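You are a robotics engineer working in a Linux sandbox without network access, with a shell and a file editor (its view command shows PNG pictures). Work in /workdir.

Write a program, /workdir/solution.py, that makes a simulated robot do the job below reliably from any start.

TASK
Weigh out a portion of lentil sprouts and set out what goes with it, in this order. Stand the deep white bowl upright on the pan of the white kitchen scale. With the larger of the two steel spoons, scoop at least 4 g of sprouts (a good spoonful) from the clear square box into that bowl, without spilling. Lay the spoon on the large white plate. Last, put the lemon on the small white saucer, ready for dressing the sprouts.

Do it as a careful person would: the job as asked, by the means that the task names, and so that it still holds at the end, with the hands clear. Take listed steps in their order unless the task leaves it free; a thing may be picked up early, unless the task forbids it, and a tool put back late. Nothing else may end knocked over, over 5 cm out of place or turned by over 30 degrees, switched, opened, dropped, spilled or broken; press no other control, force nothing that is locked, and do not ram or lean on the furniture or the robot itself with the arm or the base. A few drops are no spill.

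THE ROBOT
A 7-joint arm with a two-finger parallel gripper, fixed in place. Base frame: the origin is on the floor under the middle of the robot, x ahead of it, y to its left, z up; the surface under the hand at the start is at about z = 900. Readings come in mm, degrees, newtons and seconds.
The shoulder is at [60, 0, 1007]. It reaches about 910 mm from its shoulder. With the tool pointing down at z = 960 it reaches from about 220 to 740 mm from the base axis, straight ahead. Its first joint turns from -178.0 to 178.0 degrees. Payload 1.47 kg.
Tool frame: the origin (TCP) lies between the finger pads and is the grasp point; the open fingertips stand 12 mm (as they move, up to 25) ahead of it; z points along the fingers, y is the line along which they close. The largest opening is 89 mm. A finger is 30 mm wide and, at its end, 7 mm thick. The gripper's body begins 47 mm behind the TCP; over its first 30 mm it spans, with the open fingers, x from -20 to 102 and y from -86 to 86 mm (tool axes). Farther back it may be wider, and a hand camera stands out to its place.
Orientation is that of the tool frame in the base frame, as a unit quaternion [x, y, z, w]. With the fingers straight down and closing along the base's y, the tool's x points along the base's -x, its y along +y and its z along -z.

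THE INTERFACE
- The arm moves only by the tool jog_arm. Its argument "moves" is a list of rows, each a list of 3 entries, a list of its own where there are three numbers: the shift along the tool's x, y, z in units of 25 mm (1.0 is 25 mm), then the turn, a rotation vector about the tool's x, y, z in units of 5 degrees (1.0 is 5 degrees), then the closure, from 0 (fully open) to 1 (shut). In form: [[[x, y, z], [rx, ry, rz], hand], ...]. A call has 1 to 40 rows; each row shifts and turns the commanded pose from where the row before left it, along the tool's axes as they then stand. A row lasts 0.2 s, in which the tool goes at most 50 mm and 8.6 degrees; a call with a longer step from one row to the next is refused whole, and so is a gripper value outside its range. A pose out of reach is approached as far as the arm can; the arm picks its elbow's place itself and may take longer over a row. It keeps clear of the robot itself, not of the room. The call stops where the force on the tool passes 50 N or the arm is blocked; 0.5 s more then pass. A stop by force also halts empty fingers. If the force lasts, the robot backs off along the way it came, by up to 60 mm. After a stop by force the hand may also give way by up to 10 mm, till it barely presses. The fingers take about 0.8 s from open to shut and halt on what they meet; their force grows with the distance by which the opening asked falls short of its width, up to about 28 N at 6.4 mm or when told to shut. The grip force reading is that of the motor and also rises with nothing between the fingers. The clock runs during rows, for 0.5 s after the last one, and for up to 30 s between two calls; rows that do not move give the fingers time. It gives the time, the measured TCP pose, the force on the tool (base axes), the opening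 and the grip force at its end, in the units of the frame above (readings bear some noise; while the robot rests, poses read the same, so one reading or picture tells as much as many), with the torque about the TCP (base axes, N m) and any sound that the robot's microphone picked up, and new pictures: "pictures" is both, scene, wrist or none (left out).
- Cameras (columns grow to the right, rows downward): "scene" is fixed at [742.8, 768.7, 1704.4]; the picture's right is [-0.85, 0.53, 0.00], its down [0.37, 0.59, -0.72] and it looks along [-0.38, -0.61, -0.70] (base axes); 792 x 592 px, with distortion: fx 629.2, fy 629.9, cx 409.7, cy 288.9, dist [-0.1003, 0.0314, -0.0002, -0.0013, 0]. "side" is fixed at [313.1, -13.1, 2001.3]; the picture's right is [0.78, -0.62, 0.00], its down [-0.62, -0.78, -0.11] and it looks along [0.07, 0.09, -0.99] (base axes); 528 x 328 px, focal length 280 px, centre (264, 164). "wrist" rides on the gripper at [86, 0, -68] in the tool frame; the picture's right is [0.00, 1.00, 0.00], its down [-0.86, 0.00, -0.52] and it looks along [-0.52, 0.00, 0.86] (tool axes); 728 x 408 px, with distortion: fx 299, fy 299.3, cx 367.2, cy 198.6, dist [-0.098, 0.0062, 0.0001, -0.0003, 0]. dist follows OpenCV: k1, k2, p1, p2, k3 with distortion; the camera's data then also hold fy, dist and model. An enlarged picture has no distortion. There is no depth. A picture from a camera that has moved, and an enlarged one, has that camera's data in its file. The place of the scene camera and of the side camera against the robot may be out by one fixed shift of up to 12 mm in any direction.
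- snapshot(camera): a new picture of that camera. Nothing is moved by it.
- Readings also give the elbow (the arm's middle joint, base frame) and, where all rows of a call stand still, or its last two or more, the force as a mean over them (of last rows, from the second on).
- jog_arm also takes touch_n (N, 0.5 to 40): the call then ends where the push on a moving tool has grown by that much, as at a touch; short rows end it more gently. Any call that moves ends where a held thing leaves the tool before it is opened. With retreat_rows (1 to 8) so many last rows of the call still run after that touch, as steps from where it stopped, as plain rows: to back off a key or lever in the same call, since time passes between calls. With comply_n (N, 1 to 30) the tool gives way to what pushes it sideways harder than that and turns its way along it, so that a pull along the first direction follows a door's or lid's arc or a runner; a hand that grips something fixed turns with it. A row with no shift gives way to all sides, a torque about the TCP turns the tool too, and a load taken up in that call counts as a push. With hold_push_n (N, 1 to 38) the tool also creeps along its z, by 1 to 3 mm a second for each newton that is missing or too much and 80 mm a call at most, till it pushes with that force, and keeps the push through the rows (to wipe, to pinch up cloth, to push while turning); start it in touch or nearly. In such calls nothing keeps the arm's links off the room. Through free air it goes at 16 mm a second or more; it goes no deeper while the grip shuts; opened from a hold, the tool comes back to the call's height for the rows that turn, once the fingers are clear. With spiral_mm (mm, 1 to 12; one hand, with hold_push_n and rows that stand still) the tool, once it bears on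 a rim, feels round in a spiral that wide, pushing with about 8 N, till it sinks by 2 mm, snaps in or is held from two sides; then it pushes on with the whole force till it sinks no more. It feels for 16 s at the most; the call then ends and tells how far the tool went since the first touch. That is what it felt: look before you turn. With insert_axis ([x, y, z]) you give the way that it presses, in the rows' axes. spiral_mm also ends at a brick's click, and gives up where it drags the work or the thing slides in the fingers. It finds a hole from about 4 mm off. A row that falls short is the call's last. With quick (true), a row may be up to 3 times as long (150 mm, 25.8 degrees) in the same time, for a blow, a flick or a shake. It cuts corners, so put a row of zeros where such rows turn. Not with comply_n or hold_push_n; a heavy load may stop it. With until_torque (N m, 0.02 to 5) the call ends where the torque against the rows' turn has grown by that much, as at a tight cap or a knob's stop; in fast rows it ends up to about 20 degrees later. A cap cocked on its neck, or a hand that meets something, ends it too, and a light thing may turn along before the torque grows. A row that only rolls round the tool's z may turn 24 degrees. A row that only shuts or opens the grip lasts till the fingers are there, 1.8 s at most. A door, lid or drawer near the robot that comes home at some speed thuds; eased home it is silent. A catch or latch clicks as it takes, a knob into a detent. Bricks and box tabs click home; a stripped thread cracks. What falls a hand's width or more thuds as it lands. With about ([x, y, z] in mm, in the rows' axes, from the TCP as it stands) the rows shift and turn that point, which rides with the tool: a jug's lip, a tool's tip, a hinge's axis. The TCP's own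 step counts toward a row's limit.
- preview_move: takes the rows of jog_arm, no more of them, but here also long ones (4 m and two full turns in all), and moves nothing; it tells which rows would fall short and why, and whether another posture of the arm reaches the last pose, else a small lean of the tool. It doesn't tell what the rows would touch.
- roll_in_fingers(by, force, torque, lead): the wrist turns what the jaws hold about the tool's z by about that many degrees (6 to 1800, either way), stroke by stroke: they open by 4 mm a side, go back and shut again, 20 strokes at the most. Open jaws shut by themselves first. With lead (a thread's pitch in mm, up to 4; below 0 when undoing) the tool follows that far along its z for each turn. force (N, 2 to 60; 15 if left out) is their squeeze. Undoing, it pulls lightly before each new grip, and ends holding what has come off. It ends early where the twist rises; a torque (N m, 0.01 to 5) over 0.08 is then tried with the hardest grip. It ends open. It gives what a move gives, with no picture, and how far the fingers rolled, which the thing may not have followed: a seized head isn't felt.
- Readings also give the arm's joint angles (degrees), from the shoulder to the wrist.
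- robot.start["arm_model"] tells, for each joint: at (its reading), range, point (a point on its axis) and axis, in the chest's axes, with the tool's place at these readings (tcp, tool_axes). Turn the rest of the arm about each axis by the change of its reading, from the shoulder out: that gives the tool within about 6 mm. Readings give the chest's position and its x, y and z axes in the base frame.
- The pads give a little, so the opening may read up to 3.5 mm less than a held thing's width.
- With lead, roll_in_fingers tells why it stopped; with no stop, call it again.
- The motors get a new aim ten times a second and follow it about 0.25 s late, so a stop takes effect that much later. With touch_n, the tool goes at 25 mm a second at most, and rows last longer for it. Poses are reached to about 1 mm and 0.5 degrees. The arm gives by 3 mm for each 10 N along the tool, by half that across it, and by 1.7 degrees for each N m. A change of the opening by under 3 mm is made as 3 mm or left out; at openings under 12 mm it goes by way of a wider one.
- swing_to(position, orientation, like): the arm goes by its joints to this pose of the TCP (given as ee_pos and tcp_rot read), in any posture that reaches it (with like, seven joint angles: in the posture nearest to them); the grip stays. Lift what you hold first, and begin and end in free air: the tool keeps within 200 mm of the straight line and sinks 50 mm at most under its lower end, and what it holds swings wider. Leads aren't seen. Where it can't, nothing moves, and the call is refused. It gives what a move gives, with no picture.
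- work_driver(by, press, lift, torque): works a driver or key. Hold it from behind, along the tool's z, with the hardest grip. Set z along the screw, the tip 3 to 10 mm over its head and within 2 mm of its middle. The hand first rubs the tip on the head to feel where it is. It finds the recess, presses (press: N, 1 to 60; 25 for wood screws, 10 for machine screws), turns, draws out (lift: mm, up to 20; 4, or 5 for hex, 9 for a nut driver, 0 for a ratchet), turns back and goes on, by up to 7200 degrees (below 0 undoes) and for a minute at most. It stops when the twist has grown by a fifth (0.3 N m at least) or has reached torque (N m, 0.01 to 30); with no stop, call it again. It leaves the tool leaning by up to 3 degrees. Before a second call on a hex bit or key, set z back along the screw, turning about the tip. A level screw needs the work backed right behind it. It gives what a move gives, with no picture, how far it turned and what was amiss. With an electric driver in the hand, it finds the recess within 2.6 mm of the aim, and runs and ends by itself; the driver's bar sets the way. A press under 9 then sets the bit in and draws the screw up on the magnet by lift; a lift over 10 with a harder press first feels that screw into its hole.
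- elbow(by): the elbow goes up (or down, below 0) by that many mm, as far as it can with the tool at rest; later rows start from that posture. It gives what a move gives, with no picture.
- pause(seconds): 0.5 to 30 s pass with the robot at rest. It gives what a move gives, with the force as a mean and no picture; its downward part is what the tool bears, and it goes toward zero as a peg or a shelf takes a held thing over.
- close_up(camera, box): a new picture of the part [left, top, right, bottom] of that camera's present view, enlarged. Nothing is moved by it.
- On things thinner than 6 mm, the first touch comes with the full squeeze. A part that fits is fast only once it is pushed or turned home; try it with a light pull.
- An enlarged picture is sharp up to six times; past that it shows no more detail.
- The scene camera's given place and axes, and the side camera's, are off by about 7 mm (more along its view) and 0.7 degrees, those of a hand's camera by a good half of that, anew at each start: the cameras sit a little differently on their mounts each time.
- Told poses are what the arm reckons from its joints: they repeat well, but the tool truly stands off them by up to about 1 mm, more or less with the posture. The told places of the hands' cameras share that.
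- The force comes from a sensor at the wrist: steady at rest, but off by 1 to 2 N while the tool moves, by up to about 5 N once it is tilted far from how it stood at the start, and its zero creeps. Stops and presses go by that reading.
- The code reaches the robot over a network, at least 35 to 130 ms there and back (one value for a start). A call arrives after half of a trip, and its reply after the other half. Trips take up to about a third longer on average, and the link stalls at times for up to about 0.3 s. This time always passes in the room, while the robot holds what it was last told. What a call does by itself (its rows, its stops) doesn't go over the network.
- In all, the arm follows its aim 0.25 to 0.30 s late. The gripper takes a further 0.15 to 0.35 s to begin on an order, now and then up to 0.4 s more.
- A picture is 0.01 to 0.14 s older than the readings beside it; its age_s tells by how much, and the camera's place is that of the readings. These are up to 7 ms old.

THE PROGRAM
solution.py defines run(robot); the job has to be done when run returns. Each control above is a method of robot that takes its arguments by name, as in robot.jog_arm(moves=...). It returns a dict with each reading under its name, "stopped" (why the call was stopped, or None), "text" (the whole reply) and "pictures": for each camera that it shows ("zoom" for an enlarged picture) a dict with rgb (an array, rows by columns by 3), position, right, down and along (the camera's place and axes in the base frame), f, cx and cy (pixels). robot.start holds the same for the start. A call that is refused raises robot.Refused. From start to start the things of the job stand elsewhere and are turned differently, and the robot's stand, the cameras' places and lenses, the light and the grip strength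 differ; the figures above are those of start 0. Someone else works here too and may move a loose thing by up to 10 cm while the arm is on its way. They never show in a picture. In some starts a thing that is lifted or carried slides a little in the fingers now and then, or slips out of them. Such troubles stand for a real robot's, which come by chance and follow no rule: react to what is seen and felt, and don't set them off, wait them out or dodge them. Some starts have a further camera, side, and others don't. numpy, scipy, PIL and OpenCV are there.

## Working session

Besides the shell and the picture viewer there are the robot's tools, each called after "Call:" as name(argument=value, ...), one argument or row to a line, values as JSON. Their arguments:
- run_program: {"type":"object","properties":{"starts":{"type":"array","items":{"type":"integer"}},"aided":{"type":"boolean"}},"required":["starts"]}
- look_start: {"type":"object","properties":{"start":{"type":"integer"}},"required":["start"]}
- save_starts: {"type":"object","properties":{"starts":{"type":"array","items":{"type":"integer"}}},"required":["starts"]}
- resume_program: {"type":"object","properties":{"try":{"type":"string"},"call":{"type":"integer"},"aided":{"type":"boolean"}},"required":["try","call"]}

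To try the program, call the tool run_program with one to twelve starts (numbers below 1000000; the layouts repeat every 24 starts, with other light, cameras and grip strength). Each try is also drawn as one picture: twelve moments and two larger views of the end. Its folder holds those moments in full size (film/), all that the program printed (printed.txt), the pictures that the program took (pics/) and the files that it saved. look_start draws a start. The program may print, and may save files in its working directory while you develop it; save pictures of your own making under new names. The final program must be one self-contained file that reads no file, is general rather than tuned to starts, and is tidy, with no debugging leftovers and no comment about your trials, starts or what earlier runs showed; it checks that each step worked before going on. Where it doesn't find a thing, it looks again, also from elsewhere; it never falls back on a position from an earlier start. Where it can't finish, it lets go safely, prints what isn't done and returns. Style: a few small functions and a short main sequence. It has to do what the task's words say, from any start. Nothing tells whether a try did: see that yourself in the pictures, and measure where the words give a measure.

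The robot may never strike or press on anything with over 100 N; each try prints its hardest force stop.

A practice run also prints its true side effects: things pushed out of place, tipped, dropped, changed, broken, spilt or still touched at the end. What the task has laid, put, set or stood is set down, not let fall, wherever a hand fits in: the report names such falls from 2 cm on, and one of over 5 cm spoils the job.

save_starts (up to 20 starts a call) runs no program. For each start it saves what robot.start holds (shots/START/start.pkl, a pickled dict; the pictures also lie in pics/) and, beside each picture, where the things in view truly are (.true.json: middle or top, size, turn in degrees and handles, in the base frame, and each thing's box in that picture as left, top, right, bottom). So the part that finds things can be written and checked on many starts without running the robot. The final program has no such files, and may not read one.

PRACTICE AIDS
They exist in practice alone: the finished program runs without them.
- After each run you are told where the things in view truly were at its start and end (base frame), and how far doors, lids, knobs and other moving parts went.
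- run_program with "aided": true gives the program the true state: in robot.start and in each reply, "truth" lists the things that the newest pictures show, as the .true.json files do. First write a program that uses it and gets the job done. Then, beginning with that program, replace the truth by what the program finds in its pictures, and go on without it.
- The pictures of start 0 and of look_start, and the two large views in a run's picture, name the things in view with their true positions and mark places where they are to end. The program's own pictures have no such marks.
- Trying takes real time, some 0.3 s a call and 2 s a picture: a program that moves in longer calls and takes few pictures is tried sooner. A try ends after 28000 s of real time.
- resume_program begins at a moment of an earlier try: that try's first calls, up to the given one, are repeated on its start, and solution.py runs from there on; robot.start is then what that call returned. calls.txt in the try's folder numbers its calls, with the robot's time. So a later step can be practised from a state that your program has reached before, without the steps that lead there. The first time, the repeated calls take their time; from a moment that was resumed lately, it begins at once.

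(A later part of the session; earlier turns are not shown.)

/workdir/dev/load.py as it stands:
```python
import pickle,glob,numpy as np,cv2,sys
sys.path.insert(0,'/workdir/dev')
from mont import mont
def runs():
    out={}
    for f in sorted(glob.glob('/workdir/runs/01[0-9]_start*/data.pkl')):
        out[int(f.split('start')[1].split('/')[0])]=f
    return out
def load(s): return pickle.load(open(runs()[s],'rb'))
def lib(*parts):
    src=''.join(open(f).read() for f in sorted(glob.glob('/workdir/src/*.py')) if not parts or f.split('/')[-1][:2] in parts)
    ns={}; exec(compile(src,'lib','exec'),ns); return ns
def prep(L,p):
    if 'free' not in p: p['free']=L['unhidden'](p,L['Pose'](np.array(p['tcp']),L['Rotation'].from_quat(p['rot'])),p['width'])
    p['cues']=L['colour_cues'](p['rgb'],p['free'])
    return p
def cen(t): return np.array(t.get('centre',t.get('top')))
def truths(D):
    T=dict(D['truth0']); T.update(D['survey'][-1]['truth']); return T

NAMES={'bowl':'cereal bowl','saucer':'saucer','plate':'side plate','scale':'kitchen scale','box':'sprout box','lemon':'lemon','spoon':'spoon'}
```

```bash
cd /workdir && cat build.sh && wc -l src/* && cat src/50_find*
```

```text
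#!/bin/sh
cd /workdir; cat src/*.py "$@" > solution.py; python3 -m py_compile solution.py && wc -l solution.py
   31 src/10_head.py
   74 src/20_geom.py
   95 src/30_arm.py
   60 src/40_view.py
  156 src/50_find.py
  170 src/60_eyes.py
   98 src/70_handle.py
  136 src/80_steps.py
   47 src/90_main.py
  867 total


# ---------------------------------------------------------------- finding things

def rounded(length, width, radius):
    """Outline of a rectangle with round corners."""
    angles = np.radians(np.arange(2.5, 360, 5))
    unit = np.stack([np.cos(angles), np.sin(angles)], -1)
    return radius * unit + np.sign(unit) * [length / 2 - radius, width / 2 - radius]


CIRCLE = rounded(2, 2, 1)
SPOON = [CIRCLE * [28.5, 19.5] + [66, 0], np.array([(38, 3), (-85, 6), (-94, 4), (-94, -4), (-85, -6), (38, -3)])]
KINDS = {
    "bowl": Kind("white", 968, 968, [75 * CIRCLE], 0, 0.45),
    "bowl on scale": Kind("plain", 986, 986, [69.5 * CIRCLE], 0, 0.4),
    "saucer": Kind("white", 919, 919, [75 * CIRCLE], 0, 0.5),
    "plate": Kind("white", 920, 920, [99.5 * CIRCLE], 0, 0.5),
    "scale": Kind("white", 918, 921, [rounded(220, 170, 14)], 180, 0.5),
    "display": Kind("green", 918, 921, [rounded(24, 61, 1)], 180, 0.4),
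    "box": Kind("sprouts", 938, 966, [rounded(146, 146, 55)], 90, 0.4),
    "lemon": Kind("yellow", 930, 957, [CIRCLE * [38, 29]], 180, 0.5),
    "spoon": Kind("steel", 910, 918, SPOON, 360, 0.41),
    "spoon on plate": Kind("not white", 919, 932, SPOON, 360, 0.45),
}


def ramp(values, low, high):
    return np.clip((values - low) / (high - low), 0, 1)


def streaks(light):
    """How far each pixel stands out as part of a thin bright line, such as a handle that mirrors a lamp."""
    ends = [np.round(12 + np.outer([12, -12], heading(yaw)[:2])).astype(int).tolist() for yaw in range(0, 180, 10)]
    strokes = [cv2.line(np.zeros((25, 25), np.uint8), one, other, 1) for one, other in ends]
    lines = np.max([cv2.morphologyEx(light, cv2.MORPH_OPEN, stroke) for stroke in strokes], 0)
    return cv2.morphologyEx(lines, cv2.MORPH_TOPHAT, np.ones((21, 21)))


def colour_cues(rgb, free):
    """How much each pixel looks like each material, measured against the colour of the speckled counter."""
    rgb = cv2.blur(rgb.astype(np.float32), (3, 3))
    grey = rgb.mean(2)
    speckle = cv2.blur(np.abs(grey - cv2.blur(grey, (9, 9))), (9, 9)) / (grey + 20)
    granite = (speckle > 0.06) & (np.ptp(rgb, axis=2) < 0.25 * rgb.max(2)) & (grey > 40) & (free > 0)
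    rgb = rgb / (np.median(rgb[granite], axis=0) if granite.any() else 110.0)
    light = rgb.mean(2)
    tint = cv2.GaussianBlur((rgb[..., 0] - rgb[..., 2]) / (light + 0.2), (0, 0), 0.8)
    shade = cv2.medianBlur((250 * ramp(tint, -0.05, 0.05)).astype(np.uint8), 151) / 2500 - 0.05
    warmth = cv2.blur(rgb[..., 0] - rgb[..., 2], (7, 7)) / (cv2.blur(light, (7, 7)) + 0.02)
    even = cv2.morphologyEx(light, cv2.MORPH_OPEN, np.ones((7, 7)))
    rough = 1 - even / (cv2.morphologyEx(light, cv2.MORPH_CLOSE, np.ones((7, 7))) + 1e-3)
    white = np.maximum(ramp(even, 1.2, 1.5), ramp(even, 0.7, 0.9) * ramp(rough, 0.16, 0.08)) * ramp(warmth, 0.25, 0.15)
    white = cv2.morphologyEx(white, cv2.MORPH_OPEN, cv2.getStructuringElement(cv2.MORPH_ELLIPSE, (19, 19)))
    edge = cv2.morphologyEx(light - cv2.blur(light, (11, 11)), cv2.MORPH_GRADIENT, np.ones((7, 7))) / (light + 0.2)
    green = (rgb[..., 1] - np.maximum(rgb[..., 0], rgb[..., 2])) / (light + 0.2)
    return {
        "white": white,
        "plain": white * ramp(edge, 0.08, 0.05),
        "not white": 1 - white,
        "green": ramp(cv2.morphologyEx(green, cv2.MORPH_CLOSE, np.ones((7, 7))), 0.02, 0.05),
        "sprouts": ramp(warmth, 0.3, 0.45) * ramp(warmth, 0.9, 0.75) * ramp(even, 1.2, 1.0),
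        "yellow": ramp(tint, 0.4, 0.7) * ramp(cv2.blur(warmth * even, (3, 3)), 0.4, 0.7),
        "steel": np.maximum(ramp(tint - shade, 0.015, 0.07) * ramp(warmth, 0.5, 0.35), ramp(streaks(light), 0.3, 0.6)),
        "clear": ramp(even, 1.8, 1.5),
    }


def mosaic(views, chart, cue, height):
    """One cue over the chart from -0.5 to 0.5, favouring views from straight above, and the mask of what is seen."""
    total, weights = 0.0, 1e-4
    for view in views:
        usable = view["free"] * (view["cues"]["clear"] + 0.02 if cue == "steel" else 1)
        aside = np.linalg.norm((chart.points - view["position"])[..., :2], axis=-1) / (view["position"][2] - height)
        weight = chart.draw(view, usable, height) / (1 + (aside / 0.35) ** 4)
        total = total + weight * (chart.draw(view, view["cues"][cue], height) - 0.5)
        weights = weights + weight
    return (total / weights).astype(np.float32), (weights > 3e-4).astype(np.float32)


def outline_kernel(parts, yaw, cell):
    """Weights that give 1 where each part is filled just inside its outline and nothing lies just outside."""
    half = int((max(np.linalg.norm(part, axis=1).max() for part in parts) + 12) / cell)
    filled = []
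    for part in parts:
        pixels = part @ np.array([heading(yaw)[:2], heading(yaw + 90)[:2]]) / cell + half
        canvas = np.zeros((2 * half + 1, 2 * half + 1), np.uint8)
        filled.append(cv2.fillPoly(canvas, [np.round(pixels * 16).astype(np.int32)], 1, shift=4))
    kernel = 0.0
    for mask in filled:
        inside = mask * ramp(cv2.distanceTransform(mask, cv2.DIST_L2, 5) * cell, 14, 4)
        outside = (1 - np.max(filled, 0)) * ramp(cv2.distanceTransform(1 - mask, cv2.DIST_L2, 5) * cell, 12, 3)
        kernel = kernel + inside / inside.sum() - outside / outside.sum()
    return (kernel / len(parts)).astype(np.float32)


def best_fit(kind, views, centre, radius, cell, yaws):
    """The place near the centre, and the yaw, where the outline fits best; its seen part gives the score."""
    chart = Chart(centre, radius + 160, cell)
    image, seen = mosaic(views, chart, kind.cue, kind.height)
    allowed = np.linalg.norm(chart.points - at(centre, 0), axis=-1) <= radius
    fits = []
    for yaw in yaws:
        kernel = outline_kernel(kind.parts, yaw, cell)
        match = np.where(allowed, cv2.filter2D(image, -1, kernel), -1)
        fits.append((match.max(), np.unravel_index(match.argmax(), match.shape), yaw, np.abs(kernel)))
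    match, peak, yaw, weights = max(fits, key=lambda fit: fit[0])
    share = cv2.filter2D(seen, -1, weights / weights.sum())[peak]
    return Thing(at(chart.points[peak], kind.height), yaw, float(match / max(share, 0.45)))


def locate(name, views, centre, radius):
    kind = KINDS[name]
    rough = best_fit(kind, views, centre, radius, 2.5, np.arange(0, max(kind.symmetry, 1), 4))
    return best_fit(kind, views, rough.p, 10, 1.0, rough.yaw + (np.arange(-5, 6) if kind.symmetry else np.zeros(1)))


# ---------------------------------------------------------------- reading the scale

# The ink of each character in 8 rows of 6 cells, from 0 to 9.
GLYPHS = {
    "0": "068860 595595 880088 970078 970078 880087 594494 069950",
    "1": "059800 878800 208900 008900 008900 007900 127921 999999",
    "2": "179961 693396 220097 000593 017940 178200 694323 999999",
    "3": "179971 783396 110096 006871 004694 320079 793388 178972",
    "4": "001990 006990 038590 083490 560490 988898 333693 000490",
    "5": "599994 692221 682310 698994 230188 110069 793496 168861",
    "6": "059971 494385 780100 888983 891188 780069 494287 058972",
    "7": "999998 222296 000691 003940 008800 029500 059200 069100",
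    "8": "179971 692296 690086 188881 494495 870078 781188 279972",
    "9": "179960 782495 960087 881199 299889 012087 583494 178850",
    "g": "279667 792289 970069 870069 694399 157469 361188 179872",
}


def read_glyph(ink):
    cells = cv2.resize(ink.astype(np.float32), (6, 8), interpolation=cv2.INTER_AREA).ravel() + np.linspace(0, 1e-3, 48)
    likeness = {char: np.corrcoef(cells, [int(level) for level in rows.replace(" ", "")])[0, 1]
                for char, rows in GLYPHS.items()}
    char = max(likeness, key=likeness.get)
    return char if likeness[char] > 0.85 else "?"


def read_display(pic, display):
    """The grams on the display, or None where it can't be read."""
    cell = 0.3
    grey = Chart(display.p, 41, cell, display.yaw - 90).draw(pic, pic["rgb"][..., 1], display.p[2])[::-1][65:-65]
    ink = (grey < 0.6 * cv2.morphologyEx(grey, cv2.MORPH_CLOSE, np.ones((21, 21)))).astype(np.uint8)
    text = ""
    for x, y, width, height, _ in sorted(cv2.connectedComponentsWithStats(ink)[2][1:].tolist()):
        whole = min(x, y, ink.shape[1] - x - width, ink.shape[0] - y - height) > 0
        if whole and 11 < height * cell < 19:
            count = max(1, round(width / height / 0.75))
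            text += "".join(map(read_glyph, np.array_split(ink[y:y + height, x:x + width], count, axis=1)))
    number = re.fullmatch(r"(\d+)g", text)
    return int(number[1]) if number else None
```

```bash
cd /workdir && cat src/60_eyes* && cat dev/ev3.py && cat dev/v5.py
```

```text
# ---------------------------------------------------------------- keeping track of things

def ring(radius, height, stretched=1.0):
    return np.column_stack([CIRCLE * [radius * stretched, radius], np.full(len(CIRCLE), height)])


HELD_SHAPES = {
    "bowl": [np.vstack([ring(80, 3), ring(68, -35), ring(40, -71)])],
    "spoon": [np.vstack([ring(23, -4, 1.5), ring(23, 12, 1.5)]), ring(10, 0, 8) - [95, 0, 0]],
    "lemon": [np.vstack([ring(34, 0, 1.4), ring(24, 22, 1.4), ring(24, -22, 1.4)])],
}
DISPLAY_ON_SCALE = -86.0
PAN_ON_SCALE = 18.0


def ahead_of(thing, length):
    return thing.p + length * heading(thing.yaw)


def facing(name, thing, yaw):
    """The thing with that one of its like-looking yaws that is nearest to the given one."""
    symmetry = KINDS[name].symmetry or 360
    return thing._replace(yaw=thing.yaw + symmetry * round((yaw - thing.yaw) / symmetry))


def display_of(scale, views, radius):
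    """The display as seen, or where it belongs on the scale if its colour is washed out."""
    expected = scale._replace(p=ahead_of(scale, DISPLAY_ON_SCALE))
    seen = facing("display", locate("display", views, expected.p, radius), scale.yaw)
    return seen if seen.score > KINDS["display"].enough else expected


def prepared(pic, bodies):
    free = unhidden(pic, bodies)
    return dict(pic, free=free, cues=colour_cues(pic["rgb"], free))


class Eyes:
    """Looks through the wrist camera and remembers where the things were last seen."""

    def __init__(self, arm):
        self.arm = arm
        self.things = {}
        self.mount = None
        self.tare = None

    def corrected(self, pic):
        return pic if self.mount is None else dict(pic, position=pic["position"] + pic["tool"].apply(self.mount))

    def view(self):
        arm = self.arm
        arm.follow([arm.pose], pictures="wrist")
        bodies = finger_corners(arm.pose, arm.state["width"])
        if arm.held:
            held = compose(arm.pose, arm.held.in_hand)
            bodies += [held.p + held.rot.apply(shape) for shape in HELD_SHAPES[arm.held.name]]
        return prepared(self.corrected(dict(arm.state["pictures"]["wrist"], tool=arm.pose.rot)), bodies)

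    def work_bearing(self):
        """Which way the sprout box lies, going by the fixed camera if need be."""
        if "box" in self.things:
            return bearing(self.things["box"].p)
        pic = prepared(self.arm.robot.snapshot(camera="scene")["pictures"]["scene"], [])
        return bearing(best_fit(KINDS["box"], [pic], SHOULDER, 850, 4, range(0, 90, 15)).p)

    def survey(self, *names):
        """Sweep the camera over the counter until all these things are known."""
        arm, views = self.arm, []
        for reach, bearings in ((400, np.arange(-45, 54, 14)), (500, np.arange(66, -70, -18))):
            if set(names) <= set(self.things):
                return
            if not views:
                middle = self.work_bearing()
                arm.regroup(middle - 50, 90)
                arm.set_opening(FULL_OPENING)
            for toward in middle + bearings:
                arm.travel([[viewpoint(SHOULDER + reach * heading(toward), 380, toward + 90, 19)]])
                views.append(self.view())
            if self.mount is None:
                self.mount = mount_error(views, arm.pose)
                views = [self.corrected(view) for view in views]
            for name in names:
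                if name not in self.things:
                    self.spot(name, views, SHOULDER + 300 * heading(middle), 680)
        missing = [name for name in names if name not in self.things]
        if missing:
            raise Setback(f"can't find the {' and '.join(missing)}")

    def seek(self, name, base):
        """The name under which a thing is known, which tells whether it lies on the counter or on its base."""
        placed = f"{name} on {base}"
        self.survey(base)
        if placed not in self.things:
            with suppress(Setback):
                self.survey(name)
            thing = self.things.get(name, self.things[base])
            if distance(thing.p, self.things[base].p) > 90:
                return name
            self.things.pop(name, None)
            self.things[placed] = thing._replace(p=at(thing.p, KINDS[placed].height))
        return placed

    def spot(self, name, views, centre, radius):
        """Search these views for a thing and note where it is; tells whether it was found.

        A fainter sighting will do where it bears out the one before.
        """
        thing, before = locate(name, views, centre, radius), self.things.get(name)
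        if thing.score < KINDS[name].enough * (0.75 if before and distance(thing.p, before.p) < 10 else 1):
            return False
        thing = facing(name, thing, before.yaw if before else bearing(thing.p))
        if name == "scale" and not before:
            thing = facing(name, thing, bearing(thing.p, display_of(thing, views, 200).p))
        self.things[name] = thing
        return True

    def find(self, name):
        """Look for a thing near where it was: from here, then from higher up and from either side."""
        here, views = self.arm.pose, []
        side = heading(bearing(here.p) + 90)
        back = 70 * UP - heading(bearing(here.p)) * np.interp(stretch(here), [400, 600], [0, 60])
        for shift in (0 * UP, back, back + 70 * side, back - 70 * side):
            if shift.any():
                if not self.arm.can_follow([shifted(here, shift)]):
                    continue
                self.arm.follow([shifted(here, shift)], step=15)
            views.append(self.view())
            if self.spot(name, views, self.things[name].p, 130):
                return self.things[name]
        del self.things[name]
        raise Setback(f"lost sight of the {name}")

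    def still_there(self, name):
        before, now = self.things[name], locate(name, [self.view()], self.things[name].p, 30)
        return distance(now.p, before.p) < 12 and now.score > 0.9 * KINDS[name].enough

    def look_at(self, target, aside=0):
        """Go where the camera has this point in view, so many mm to the left of its middle."""
        lean, toward = np.interp(distance(target), [300, 800], [8, 42]), bearing(target)
        self.arm.travel([[viewpoint(target + aside * heading(toward + yaw + 90), height, toward + yaw, lean)]
                         for height, yaw in ((300, 0), (260, 0), (300, 50), (300, -50))])

    def weigh(self):
        """Read the scale, from another place each time that glare or the spoon is in the way."""
        for aside in (80, -80, 140, 20):
            scale = self.things["scale"]
            self.look_at(ahead_of(scale, DISPLAY_ON_SCALE / 2), aside)
            pic = self.view()
            display = display_of(scale, [pic], 130)
            height, width = pic["free"].shape
            middle = project(pic, display.p).clip([80, 55], [width - 80, height - 55]).astype(int)
            zoom = self.arm.robot.close_up(camera="wrist", box=(np.tile(middle, 2) + [-80, -55, 80, 55]).tolist())
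            grams = read_display(self.corrected(dict(zoom["pictures"]["zoom"], tool=pic["tool"])), display)
            if grams is not None:
                self.things["scale"] = display._replace(p=ahead_of(display, -DISPLAY_ON_SCALE))
                return grams
        raise Setback("can't read the scale")

    def clearance(self, points, ignore=()):
        """The least sideways gap between these points and the things that reach up to them."""
        gaps = [100.0]
        for name, thing in self.things.items():
            kind = KINDS[name]
            if name not in ignore:
                outline = cv2.convexHull(np.vstack(kind.parts).astype(np.float32) * (1.2 if name == "box" else 1))
                local = turned(-thing.yaw).apply(points - thing.p)[points[:, 2] < kind.top + 8]
                gaps += [-cv2.pointPolygonTest(outline, (x, y), True) for x, y, _ in local]
        return min(gaps)
"""re-expose logged views: usage ev3.py variants.py levels runs..."""
import sys,time; sys.path.insert(0,'/workdir/dev')
from load import *
from multiprocessing import Pool
cv2.setNumThreads(1)
src=''.join(open(f).read() for f in sorted(glob.glob('/workdir/src/*.py')))
exec(open(sys.argv[1]).read()); LEVELS=[int(x) for x in sys.argv[2].split(',')]
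LIBS=[]
for var in VARIANTS:
    s=src
    for a,b in zip(var[::2],var[1::2]):
        assert a in s,a
        s=s.replace(a,b)
    ns={}; exec(compile(s,'lib','exec'),ns); LIBS.append(ns)
N=dict(NAMES); N.update({'bowl on scale':'cereal bowl','spoon on plate':'spoon','display':'kitchen scale'})
def level(v):
    rgb=cv2.blur(v['rgb'].astype(np.float32),(3,3)); grey=rgb.mean(2)
    sp = cv2.blur(np.abs(grey - cv2.blur(grey, (9, 9))), (9, 9)) / (grey + 20)
    return np.median(grey[(sp > 0.06) & (np.ptp(rgb, axis=2) < 0.25 * rgb.max(2)) & (grey > 40)&(v['free']>0)])
def expose(v,g): return dict(v,rgb=np.clip(v['rgb']*g,0,255).astype(np.uint8))
def one(d):
    V0=pickle.load(open(d+'/views.pkl','rb'))[:34]; out=[]; base=np.median([level(v) for v in V0[:8]])
    for lv in LEVELS:
      g=lv/base if lv else 1.0
      for k,L in enumerate(LIBS):
        V=[expose(v,g) for v in V0]
        for i,v in enumerate(V):
            for name,n,c,r in v.get('asks',[]):
                t=v['truth'].get(N.get(name))
                if name not in KINDS or n not in NS or t is None: continue
                tc=np.array(t['centre'])+(-86*L['heading'](t['yaw']+90) if name=='display' else 0)
                if r==30 and np.linalg.norm((c-tc)[:2])>20: continue
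                vs=V[i-n+1:i+1]
                for p in vs:
                    if 'cues' not in p: p['cues']=L['colour_cues'](p['rgb'],p['free'])
                f=L['locate'](name,vs,c if n==1 else tc,min(r,130) if n==1 else WIDE)
                out.append((name,n,lv,k,d[-10:],i,f.score,np.linalg.norm((f.p-tc)[:2])))
            if 'zoom' in v and 'read' in KINDS:
                z,dd,r=v['zoom']; t=v['truth']['kitchen scale']; got=[]
                for dx,dy,da in ((0,0,0),(6,4,2),(-6,4,-2),(6,-4,-2),(-6,-4,2)):
                    got.append(L['read_display'](expose(z,g),L['Thing'](dd[0]+dx*L['heading'](dd[1]+90)+dy*L['heading'](dd[1]),dd[1]+da,0)))
                out.append(('read',1,lv,k,d[-10:],i,np.mean([x==r for x in got]),sum(x not in (r,None) for x in got)))
    return out
if __name__=='__main__':
    R=sum(Pool(2).map(one,sorted(sum([glob.glob('runs/%s*'%a) for a in sys.argv[3:]],[])),1),[])
    for key in sorted({r[:4] for r in R}):
        S=[r for r in R if r[:4]==key]; w=min(S,key=lambda r:r[6]); e=max(S,key=lambda r:r[7])
        print(*key,'n',len(S),'score',np.percentile([r[6] for r in S],[0,10,50]).round(2),*w[4:6],'err',np.percentile([r[7] for r in S],[50,90,100]).round(),*e[4:6],'%.2f'%e[6])
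KINDS=['display','box','read']; NS=(1,8); WIDE=200
S='ramp(warmth, 0.3, 0.45) * ramp(warmth, 0.9, 0.75) * ramp(even, 1.2, 1.0)'
VARIANTS=[[S,'ramp(warmth, 0.2, 0.35) * ramp(warmth, 0.9, 0.75) * ramp(rough, 0.15, 0.3)'],
[S,'ramp(warmth, 0.15, 0.3) * ramp(warmth, 0.9, 0.75) * ramp(rough, 0.15, 0.3)','0.02, 0.05),','0.01, 0.04),']]
```

```bash
cd /workdir && cat src/10_head.py src/20_geom.py src/30_arm.py src/40_view.py
```

```text
"""Weigh out lentil sprouts: bowl onto the scale, a spoonful into it, spoon onto the plate, lemon onto the saucer.

Things are found by fitting their outlines to wrist pictures, and are looked at again just before they are touched.
Lengths are in mm and angles in degrees, in the robot's base frame.
"""
import re
from collections import namedtuple
from contextlib import suppress

import cv2
import numpy as np
from scipy.optimize import least_squares
from scipy.spatial.transform import Rotation

COUNTER = 900.0
SHOULDER = np.array([60.0, 0.0, 1007.0])
CAMERA_IN_TOOL = np.array([86.0, 0.0, -68.0])
FULL_OPENING = 89.0
UP = np.array([0.0, 0.0, 1.0])
FLIP = Rotation.from_euler("x", 180, degrees=True)

Pose = namedtuple("Pose", "p rot")
Kind = namedtuple("Kind", "cue height top parts symmetry enough")  # how a thing looks, and what score counts as seen
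Thing = namedtuple("Thing", "p yaw score")  # where a thing was seen
Hold = namedtuple("Hold", "name in_hand width taken_at opening")  # what the fingers hold, and how they took it


class Setback(Exception):
    """A step did not go as planned."""


# ---------------------------------------------------------------- geometry

def wrap(angle):
    return (angle + 180.0) % 360.0 - 180.0


def heading(yaw):
    return np.array([np.cos(np.radians(yaw)), np.sin(np.radians(yaw)), 0.0])


def at(xy, z):
    return np.array([xy[0], xy[1], z], float)


def bearing(point, origin=SHOULDER):
    return np.degrees(np.arctan2(point[1] - origin[1], point[0] - origin[0]))


def distance(point, origin=SHOULDER):
    return np.hypot(point[0] - origin[0], point[1] - origin[1])


def turned(yaw, pitch=0.0, roll=0.0):
    return Rotation.from_euler("ZYX", [yaw, pitch, roll], degrees=True)


def hand_rot(yaw, lean=0.0, roll=0.0):
    """Fingers down with the camera toward yaw; lean swings the fingertips that way."""
    return turned(yaw, -lean, roll) * FLIP


def shifted(pose, shift):
    return Pose(pose.p + shift, pose.rot)


def compose(outer, inner):
    return Pose(outer.p + outer.rot.apply(inner.p), outer.rot * inner.rot)


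def inverse(pose):
    return Pose(-pose.rot.inv().apply(pose.p), pose.rot.inv())


def turn_between(one, other):
    return np.degrees((one.rot.inv() * other.rot).magnitude())


def alike(one, other):
    return np.linalg.norm(one.p - other.p) < 20 and turn_between(one, other) < 15


def to_polar(pose):
    """A pose as seen from the shoulder: bearing, distance, height, yaw against the bearing, pitch, roll."""
    yaw, pitch, roll = (pose.rot * FLIP).as_euler("ZYX", degrees=True)
    return np.array([bearing(pose.p), distance(pose.p), pose.p[2], wrap(yaw - bearing(pose.p)), pitch, roll])


def from_polar(q):
    return Pose(at(SHOULDER + q[1] * heading(q[0]), q[2]), turned(q[0] + q[3], q[4], q[5]) * FLIP)


def stretch(pose):
    """About how far the wrist is from the shoulder in this pose; the arm manages 140 to 640."""
    along = pose.rot.apply(UP)
    out = heading(bearing(pose.p))
    side = out - (out @ along) * along
    return np.linalg.norm(pose.p - 247 * along - 76 * side / np.linalg.norm(side) - SHOULDER)


def viewpoint(target, height, yaw, lean):
    """The pose that shows a point of the counter well clear of the fingers, from the given height."""
    rot = hand_rot(yaw, lean)
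    camera = at(target, COUNTER + height) - heading(yaw) * height * np.tan(np.radians(lean - 19))
    return Pose(camera - rot.apply(CAMERA_IN_TOOL), rot)


# ---------------------------------------------------------------- the arm

class Arm:
    """Moves the tool through poses given in the base frame and keeps the newest readings."""

    def __init__(self, robot):
        self.robot = robot
        self.state = robot.start
        self.closure = 0.0
        self.held = None

    @property
    def pose(self):
        return Pose(np.array(self.state["ee_pos"], float), Rotation.from_quat(self.state["tcp_rot"]))

    def rows(self, way, step, turn):
        rows, (p, rot) = [], self.pose
        for goal in way:
            shift, spin = goal.p - p, np.degrees((rot.inv() * goal.rot).as_rotvec())
            count = max(1, int(np.ceil(max(np.linalg.norm(shift) / step, np.linalg.norm(spin) / turn))))
            for _ in range(count):
                rows.append([list(rot.inv().apply(shift) / count / 25), list(spin / count / 5), self.closure])
                rot = rot * Rotation.from_rotvec(np.radians(spin) / count)
            p = goal.p
        return rows

    def can_follow(self, way):
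        reply = self.robot.preview_move(moves=self.rows(way, 1000, 90))
        return "row" not in str(reply.get("would fall short") or "")

    def follow(self, way, step=45, turn=8, batch=40, **options):
        """Go through the poses, batch rows at a time; tells whether a touch, where asked for, ended the move."""
        rows = self.rows(way, step, turn)
        for first in range(0, len(rows), batch):
            self.state = self.robot.jog_arm(moves=rows[first:first + batch], **options)
            self.check_grip()
            if self.state["stopped"] and "touch_n" in options:
                return True
            if self.state["stopped"]:
                raise Setback(self.state["stopped"])
        if np.linalg.norm(self.pose.p - way[-1].p) > 10:
            raise Setback("the arm fell short")
        return False

    def check_grip(self):
        held = self.held
        if held and "left the tool" in str(self.state["stopped"]):
            self.held = None
            raise Setback(f"the {held.name} slipped out of the fingers")
        if held and held.width and abs(self.state["width"] - held.width) > 3:
            self.held = held._replace(width=None)
            raise Setback(f"the {held.name} slid in the fingers")

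    def route(self, way):
        """Poses that swing round the shoulder to the start of a way, if the arm can go there and along it."""
        start, end = to_polar(self.pose), to_polar(way[0])
        wrist = self.state["joint angles"][6]
        start[3] = wrap(start[3] + wrist) - wrist
        windings = [w for w in (end[3], end[3] - np.copysign(360, end[3])) if abs(w) < 205]
        for end[3] in windings:
            span = np.abs(end - start) / [8, 90, 90, 16, 16, 16]
            swing = [from_polar(q) for q in np.linspace(start, end, int(span.max()) + 2)[1:]]
            if self.can_follow(swing + way[1:]):
                return swing
        return None

    def travel(self, ways, **pace):
        """Go to the start of the first of these ways that the arm can follow, and tell which that is."""
        for _ in range(2):
            for index, way in enumerate(ways):
                swing = self.route(way)
                if swing:
                    self.follow(swing, **pace)
                    return index
            if self.held:
                break
            self.regroup(bearing(ways[0][0].p))
        raise Setback("out of reach")

    def rise(self, height):
        if self.pose.p[2] < height - 5:
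            self.follow([Pose(at(self.pose.p, height), self.pose.rot)], step=30)

    def regroup(self, toward, yaw=0.0):
        """Bring the empty hand high above the counter, with the elbow up and the wrist unwound."""
        self.rise(1080)
        goal = from_polar([toward, 400, 1180, yaw, 0, 0])
        self.state = self.robot.swing_to(position=list(goal.p), orientation=list(goal.rot.as_quat()),
                                         like=[toward, -11, 0, 94, 0, 98, -yaw])

    def set_opening(self, width):
        self.closure = float(np.clip(1 - width / FULL_OPENING, 0, 1))
        self.follow([self.pose])


# ---------------------------------------------------------------- pictures

def project(pic, points):
    """Pixel columns and rows of base-frame points, far outside the picture where the lens can't see them."""
    offset = np.asarray(points, float) - pic["position"]
    depth = np.maximum(offset @ pic["along"], 1e-3)
    x, y = offset @ pic["right"] / depth, offset @ pic["down"] / depth
    k1, k2, p1, p2, k3 = pic.get("dist", np.zeros(5))
    r2 = np.minimum(x * x + y * y, 3.0)
    gain = 1 + r2 * (k1 + r2 * (k2 + r2 * k3))
    u = x * gain + 2 * p1 * x * y + p2 * (r2 + 2 * x * x)
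    v = y * gain + 2 * p2 * x * y + p1 * (r2 + 2 * y * y)
    return np.stack([pic["cx"] + pic["f"] * u, pic["cy"] + pic.get("fy", pic["f"]) * v], -1).clip(-3e3, 3e3)


def finger_corners(pose, opening):
    """Points round each of the two fingers."""
    tip = 14 if opening > 80 else 26
    return [pose.p + pose.rot.apply([(x, side * (opening / 2 + y), z) for x in (-18, 18)
                                     for y, z in ((-3, tip), (10, tip), (14, -10), (-5, -45), (28, -45))])
            for side in (-1, 1)]


def unhidden(pic, bodies):
    """Mask of the pixels that these convex bodies don't cover."""
    mask = np.ones(pic["rgb"].shape[:2], np.uint8)
    mask[-15:] = 0
    for body in bodies:
        cv2.fillConvexPoly(mask, cv2.convexHull(project(pic, body).astype(np.int32)), 0)
    return mask


def mount_error(views, pose):
    """How far the wrist camera is from its told place, in tool axes, going by where the open fingertips appear."""
    tips = pose.p + pose.rot.apply([(15, -48, 12), (15, 48, 12)])
    grey = np.median([view["rgb"].mean(2) for view in views], 0)
    dark = cv2.morphologyEx((grey < 0.55 * np.median(grey)).astype(np.uint8), cv2.MORPH_OPEN, np.ones((9, 9)))
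    seen = []
    for left, top in project(views[-1], tips).astype(int) - 50:
        blobs = cv2.connectedComponents(dark[top:top + 100, left:left + 100])[1]
        rows, columns = np.nonzero(blobs == blobs[-1, 50])
        seen.append((left + columns[rows < rows.min() + 3].mean(), top + rows.min() - 0.5))
    fit = least_squares(lambda shift: (project(views[-1], tips - pose.rot.apply(shift)) - seen).ravel(), np.zeros(3))
    return fit.x if fit.cost < 12 and np.linalg.norm(fit.x) < 20 else np.zeros(3)


class Chart:
    """A square of the counter seen from straight above; columns run along yaw, rows across it."""

    def __init__(self, centre, half, cell, yaw=0.0):
        steps = np.arange(-half, half + cell / 2, cell)
        along, across = np.meshgrid(steps, steps)
        self.points = at(centre, 0) + along[..., None] * heading(yaw) + across[..., None] * heading(yaw + 90)

    def draw(self, pic, image, height):
        """An image of this picture's size laid on the plane at that height, with zeros where it isn't seen."""
        pixels = project(pic, self.points + UP * height).astype(np.float32)
        return cv2.remap(image.astype(np.float32), pixels, None, cv2.INTER_LINEAR)
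```

```bash
cd /workdir && cat src/70_handle.py src/80_steps.py src/90_main.py; cat dev/debug.py dev/lenient.py; ls runs | tail -40
```

```text
# ---------------------------------------------------------------- picking up and putting down

def ranked(ways, eyes, opening, target):
    """The ways' numbers in their given order, but those last that graze a neighbour or strain the arm."""
    def cost(index):
        end = ways[index][-1]
        gap = eyes.clearance(np.vstack(finger_corners(end, opening)), [target])
        return index + 2 * max(0, 12 - gap) + 0.2 * max(0, stretch(end) - 610)
    return sorted(range(len(ways)), key=cost)


def line_up(arm, eyes, name, plan, **pace):
    """Go to the second pose of one of the ways that plan(thing) offers, and give the rest of that way.

    The thing is looked at from the first pose and again from the second, since it may have been moved.
    """
    for rounds in range(6):
        ways = plan(eyes.things[name])
        order = ranked(ways, eyes, arm.state["width"], name)
        choice = order[arm.travel([ways[index] for index in order], **pace)]
        way = plan(eyes.find(name))[choice]
        if alike(way[0], ways[choice][0]) and arm.can_follow(way):
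            arm.follow(way[:1], step=15, turn=4)
            guard = 4 + turn_between(*way[:2]) / 5  # the force reading drifts as the tool tilts
            if not arm.follow(way[1:2], step=5, turn=4, touch_n=guard) and (rounds > 3 or eyes.still_there(name)):
                return way[2:]
            arm.follow(way[:1], step=15, turn=4)
    raise Setback(f"can't line up with the {name}")


def pick_up(arm, eyes, name, plan, frame, opening, near, widths):
    """Grip a thing; frame(grip, thing) tells where it then is, so that it can be carried by its own pose."""
    def ways(thing):
        slanted = [(grip, shifted(grip, -30 * grip.rot.apply(UP))) for grip in plan(thing)]
        return [[shifted(back, 80 * UP), shifted(back, near * UP), back, grip] for grip, back in slanted]
    arm.regroup(bearing(eyes.things[name].p))
    arm.set_opening(opening)
    way = line_up(arm, eyes, name, ways)
    arm.follow(way, step=4, touch_n=3)
    if np.linalg.norm(arm.pose.p - way[-1].p) < 12:
        arm.set_opening(0)
        if widths[0] < arm.state["width"] < widths[1]:
            in_hand = compose(inverse(arm.pose), frame(arm.pose, eyes.things.pop(name)))
            arm.held = Hold(name.split()[0], in_hand, arm.state["width"], arm.pose, opening)
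            return
    withdraw(arm, opening)
    raise Setback(f"got no grip on the {name}")


def holding_at(arm, pose):
    """The tool pose that brings the held thing to this pose."""
    return compose(pose, inverse(arm.held.in_hand))


def put_down(arm, eyes, base, plan, hover, near, touch, **pace):
    """Lower the held thing onto the base, at one of the poses that plan(base) offers, and let go."""
    def ways(thing):
        return [[shifted(holding_at(arm, pose), lift * UP) for lift in (hover, near, 0)] for pose in plan(thing)]
    rest = line_up(arm, eyes, base, ways, **pace)[-1]
    if not arm.follow([shifted(rest, -20 * UP)], step=1.5, touch_n=touch):
        raise Setback(f"nothing bears the {arm.held.name}")
    let_go(arm)


def put_back(arm):
    """Return the held thing to where it was taken from; if it hangs askew, being lowered there rights it."""
    rest = arm.held.taken_at
    arm.rise(rest.p[2] + 100)
    arm.travel([[shifted(rest, 100 * UP), rest]], step=18, turn=3)
    arm.follow([shifted(rest, 2 * UP)], step=3, touch_n=8)
    let_go(arm)


def set_down_here(arm):
    arm.follow([Pose(at(arm.pose.p, COUNTER), arm.pose.rot)], step=3, touch_n=3)
    let_go(arm)


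def let_go(arm):
    opening, arm.held = min(arm.state["width"] + 26, arm.held.opening), None
    withdraw(arm, opening)


def withdraw(arm, opening):
    arm.set_opening(opening)
    back = shifted(arm.pose, -35 * arm.pose.rot.apply(UP))
    arm.follow([back], step=12)
    arm.follow([shifted(back, 60 * UP)], step=30)


def check_placed(eyes, name, place, leeway):
    """Look at a thing that was put down; place(things) tells where it belongs."""
    eyes.things[name] = Thing(place(eyes.things), bearing(place(eyes.things)), 0)
    eyes.look_at(eyes.things[name].p)
    if distance(eyes.find(name).p, place(eyes.things)) > leeway:
        raise Setback(f"the {name.split()[0]} is not in its place")


# ---------------------------------------------------------------- the bowl

RIM_RADIUS = 73.0
WALL_SLOPE = 20.0


def bowl_grips(bowl):
    """Grips on the rim, with one finger inside and both along the wall."""
    grips = []
    for round_rim in (100, 70, 130, 40, 160):
        for side in (1, -1):
            outward = bearing(bowl.p) - side * round_rim
            grips.append(Pose(bowl.p + RIM_RADIUS * heading(outward) - 2 * UP,
                              hand_rot(outward + 90 * side, 0, WALL_SLOPE * side)))
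    return grips


def bowl_frame(grip, bowl):
    """The middle of the rim, with x pointing away from the fingers."""
    inward = bearing(grip.rot.apply(UP), (0, 0))
    return Pose(at(grip.p + RIM_RADIUS * heading(inward), bowl.p[2]), turned(inward))


def bowl_rests(scale):
    pan = at(ahead_of(scale, PAN_ON_SCALE), KINDS["bowl on scale"].height)
    return [Pose(pan, turned(bearing(pan) + swing)) for swing in (0, 25, -25)]


def stand_bowl(arm, eyes):
    pick_up(arm, eyes, eyes.seek("bowl", "scale"), bowl_grips, bowl_frame, opening=50, near=18, widths=(5, 18))
    lane = np.linspace(at(compose(arm.pose, arm.held.in_hand).p, 940), at(eyes.things["scale"].p, 940), 20)
    lift = 42 if eyes.clearance(lane) > 75 else 80
    arm.follow([shifted(arm.pose, lift * UP)], step=10)
    put_down(arm, eyes, "scale", bowl_rests, hover=lift - 10, near=14, touch=3.5, step=12, turn=4, batch=2)
    eyes.tare = eyes.weigh()
    check_placed(eyes, "bowl on scale", lambda things: bowl_rests(things["scale"])[0].p, 25)
    if eyes.tare < 100:
        raise Setback("the scale doesn't bear the bowl")


# ---------------------------------------------------------------- the spoon

HEAD = np.array([65.0, 0.0, 10.0])
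# The head's way through the box: distance past its middle, height, pitch.
SCOOP = [(-40, 1060, 0), (-25, 1010, 38), (-22, 962, 40), (-10, 940, 40), (2, 927, 38), (25, 924, 29), (35, 945, 17),
         (30, 975, 3), (15, 1010, -3)]
# The head's way into the bowl: height, pitch, roll. The second way asks less of an outstretched arm.
POUR = [(1015, -3, 0), (1000, 0, 0), (990, 20, 10), (975, 32, 45), (973, 35, 72)]
FAR_POUR = [(1015, -3, 0), (1003, 0, 0), (998, 8, 15), (992, 12, 50), (992, 14, 76)]
PORTION = 5  # grams on the display, which rounds


def spoon_grips(spoon):
    """Grips on the handle just behind the neck, leaning back so that the head can dip."""
    rots = [hand_rot(spoon.yaw, lean) for lean in (30, 22, 14)]
    return [Pose(ahead_of(spoon, 4) - 8 * UP - rot.apply([-15, 0, 25]), rot) for rot in rots]


def spoon_frame(grip, spoon):
    """The middle of the head, with x along the spoon."""
    return Pose(ahead_of(spoon, HEAD[0]), turned(spoon.yaw))


def spoon_rests(plate):
    rots = [turned(bearing(plate.p) + swing, 3) for swing in (0, -40, 40, -80, 80)]
    return [Pose(at(plate.p, 914) + rot.apply(HEAD), rot) for rot in rots]


def take_spoon(arm, eyes, *others):
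    if not arm.held:
        eyes.survey(*others)
        pick_up(arm, eyes, eyes.seek("spoon", "plate"), spoon_grips, spoon_frame, opening=34, near=8, widths=(3.5, 14))
        arm.follow([shifted(arm.pose, 20 * UP)], step=6)
        arm.rise(1030)


def scoop(arm, eyes):
    def ways(box):
        return [[holding_at(arm, Pose(at(box.p + along * heading(yaw), z), turned(yaw, pitch)))
                 for along, z, pitch in SCOOP] for yaw in bearing(box.p) - np.array([35, 55, 75, 95])]
    way = line_up(arm, eyes, "box", ways)
    arm.follow(way[:1], step=20)
    arm.follow(way[1:], step=8, turn=4)


def pour(arm, eyes):
    def ways(bowl):
        return [[holding_at(arm, Pose(at(bowl.p - 12 * heading(yaw), z), turned(yaw, pitch, roll)))
                 for z, pitch, roll in path]
                for path in (POUR, FAR_POUR) for yaw in bearing(bowl.p) - np.array([32, 18, 45, 5, 60])]
    way = line_up(arm, eyes, "bowl on scale", ways, step=18, turn=3)
    above = shifted(arm.pose, 15 * UP)
    arm.follow(way, step=8, turn=6)
    arm.follow(way[-2::-1] + [above], step=20)


def serve_sprouts(arm, eyes):
    take_spoon(arm, eyes, "box", "bowl on scale")
    scoop(arm, eyes)
    pour(arm, eyes)
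    served = eyes.weigh() - eyes.tare
    print(f"{served} g of sprouts in the bowl")
    if served < PORTION:
        raise Setback("too few sprouts in the bowl")


def lay_spoon(arm, eyes):
    take_spoon(arm, eyes)
    put_down(arm, eyes, "plate", spoon_rests, hover=90, near=22, touch=2.0, step=30, turn=6)
    check_placed(eyes, "spoon on plate", lambda things: things["plate"].p, 30)


# ---------------------------------------------------------------- the lemon

def lemon_frame(grip, _):
    return Pose(at(grip.p, 929), turned(bearing(grip.rot.apply([1, 0, 0]), (0, 0))))


def lemon_rests(saucer):
    return [Pose(at(saucer.p, 936), turned(bearing(saucer.p) + swing)) for swing in (0, 20, -20)]


def place_lemon(arm, eyes):
    eyes.survey("lemon", "saucer")
    over = at(eyes.things["saucer"].p, 1015)
    lean = next((lean for lean in (10, 18, 26) if stretch(Pose(over, hand_rot(bearing(over), lean))) < 610), 34)

    def grips(lemon):
        return [Pose(at(lemon.p, 934), hand_rot(lemon.yaw + flip, lean)) for flip in (0, 180, 25, -25, 155, 205)]

    pick_up(arm, eyes, "lemon", grips, lemon_frame, opening=FULL_OPENING, near=18, widths=(48, 68))
    arm.follow([shifted(arm.pose, 85 * UP)], step=15)
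    put_down(arm, eyes, "saucer", lemon_rests, hover=80, near=22, touch=2.5, step=30, turn=6)
    check_placed(eyes, "lemon", lambda things: things["saucer"].p, 30)


# ---------------------------------------------------------------- the job

def look_round(arm, eyes):
    eyes.survey("bowl", "scale", "spoon", "box", "plate", "lemon", "saucer")


STEPS = [
    ("finding the things", look_round),
    ("bowl on the scale", stand_bowl),
    ("sprouts in the bowl", serve_sprouts),
    ("spoon on the plate", lay_spoon),
    ("lemon on the saucer", place_lemon),
]


def attempt(step, arm, eyes):
    """Do a step, starting it afresh with an empty hand after a setback; tells whether it worked."""
    for _ in range(6):
        try:
            step(arm, eyes)
            return True
        except (Setback, arm.robot.Refused) as trouble:
            print(f"Setback: {trouble}")
            free_hand(arm)
    return False


def free_hand(arm):
    """Put back what is held, or else set it down right here, and lift the hand clear."""
    for release in (put_back, set_down_here):
        with suppress(Setback, arm.robot.Refused):
            if arm.held:
                release(arm)
    with suppress(Setback, arm.robot.Refused):
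        arm.rise(1080)


def run(robot):
    arm = Arm(robot)
    eyes = Eyes(arm)
    for index, (_, step) in enumerate(STEPS):
        if not attempt(step, arm, eyes):
            print("Not done:", ", ".join(goal for goal, _ in STEPS[index:]))
            return
    print("Done.")


# ---- dev only
import pickle, traceback
_N={'bowl':'cereal bowl','bowl on scale':'cereal bowl','saucer':'saucer','plate':'side plate','scale':'kitchen scale','box':'sprout box','lemon':'lemon','spoon':'spoon','spoon on plate':'spoon'}
_LOG=[]; _T={}; _V=[]; _S={}
def _log(*a): _LOG.append(' '.join(str(x) for x in a))
def _truth(r):
    for t in r.get('truth') or []:
        o=_T.get(t['name']); _T[t['name']]=t
        if o and 'centre' in t and t['name'] in _N.values() and np.linalg.norm(np.subtract(o['centre'],t['centre']))>4 and _N.get(_S['arm'].held and _S['arm'].held.name)!=t['name']:
            _log('  MOVED',t['name'],o['centre'],o.get('yaw'),'->',t['centre'],t.get('yaw'),'tilt',t.get('tilt'))
_view=Eyes.view
def _view2(self):
    p=_view(self); a=self.arm; held=a.held and a.held.name; _truth(a.state)
    q={k:v for k,v in p.items() if k not in('cues','tool')}; q.update(truth=dict(_T),tcp=a.pose.p,rot=a.pose.rot.as_quat(),width=a.state['width'],held=held,t=a.state['t'],things={k:tuple(v) for k,v in self.things.items()},
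        in_hand=(a.held.in_hand.p,a.held.in_hand.rot.as_quat()) if a.held else None)
    _V.append(q)
    t=_T.get(_N.get(held))
    if t:
        h=compose(a.pose,a.held.in_hand); c=h.p+h.rot.apply({'bowl':[0,0,-34],'spoon':[-65,0,-1],'lemon':[0,0,0]}[held])
        _log('  in hand',held,'off',h.rot.inv().apply(t['centre']-c).round(),'tilt',t.get('tilt'),'w',a.state['width'])
    elif a.state['width']<10 and 'spoon' in _T: _log('  spoon tilt',_T['spoon']['tilt'],a.state['width'])
    return p
Eyes.view=_view2
_locate=locate
def locate(name,views,centre,radius,*a,**k):
    f=_locate(name,views,centre,radius,*a,**k); t=_T.get(_N.get(name))
    _log('  see',name,'r%d'%radius,'v%d'%(len(_V)-1),'%.2f'%f.score,f.p[:2].round(),f.yaw,'err',(f.p-t['centre'])[:2].round() if t else None)
    if _V: _V[-1].setdefault('asks',[]).append((name,len(views),np.array(centre),radius))
    return f
_rd=read_display
def read_display(pic,d):
    r=_rd(pic,d); _log('  read',r); _V[-1]['zoom']=({k:v for k,v in pic.items() if k!='tool'},tuple(d),r); return r
_follow=Arm.follow
def _follow2(self,way,*a,**k):
    _S['arm']=self
    try: return _follow(self,way,*a,**k)
    finally:
        s=self.state
        if 'pictures' not in k: _log('%.1f'%s['t'],to_polar(self.pose).round().astype(int),np.round(s['joint angles']).astype(int),'F',s['force'],'w',s['width'],self.held.name if self.held else '',(s['stopped'] or '')[:60],'touch' if 'touch_n' in k else '')
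Arm.follow=_follow2
_can=Arm.can_follow
def _can2(self,way):
    ok=_can(self,way)
    if not ok: _log('  no way',to_polar(way[-1]).round(),self.robot.preview_move(moves=self.rows(way,1000,90))['text'][:170])
    return ok
Arm.can_follow=_can2
_Setback=Setback.__init__
def _sb(self,*a): _log('SETBACK',*a); Exception.__init__(self,*a)
Setback.__init__=_sb
_me=mount_error
def mount_error(views,pose):
    m=_me(views,pose); _log('  mount',m.round(1))
    for v in _V: v['position']=v['position']+Rotation.from_quat(v['rot']).apply(m)
    return m
_run=run
def run(robot):
    try: _run(robot)
    except Exception as e:
        _log(traceback.format_exc()); print('FAILED',repr(e))
    open('log.txt','w').write('\n'.join(_LOG)+'\n'); pickle.dump(_V,open('views.pkl','wb'))
for _k in ('box','spoon'): KINDS[_k]=KINDS[_k]._replace(enough=0.25)
023_start96
024_start100
024_start101
024_start102
024_start103
024_start104
024_start105
024_start106
024_start107
024_start96
024_start97
024_start98
024_start99
025_start108
025_start109
025_start110
025_start111
025_start112
025_start113
025_start114
025_start115
025_start116
025_start118
025_start99
026_start120
026_start121
026_start123
026_start140
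027_start141
027_start142
027_start144
027_start145
027_start146
027_start147
027_start148
027_start149
027_start150
027_start151
027_start152
029_start148
```

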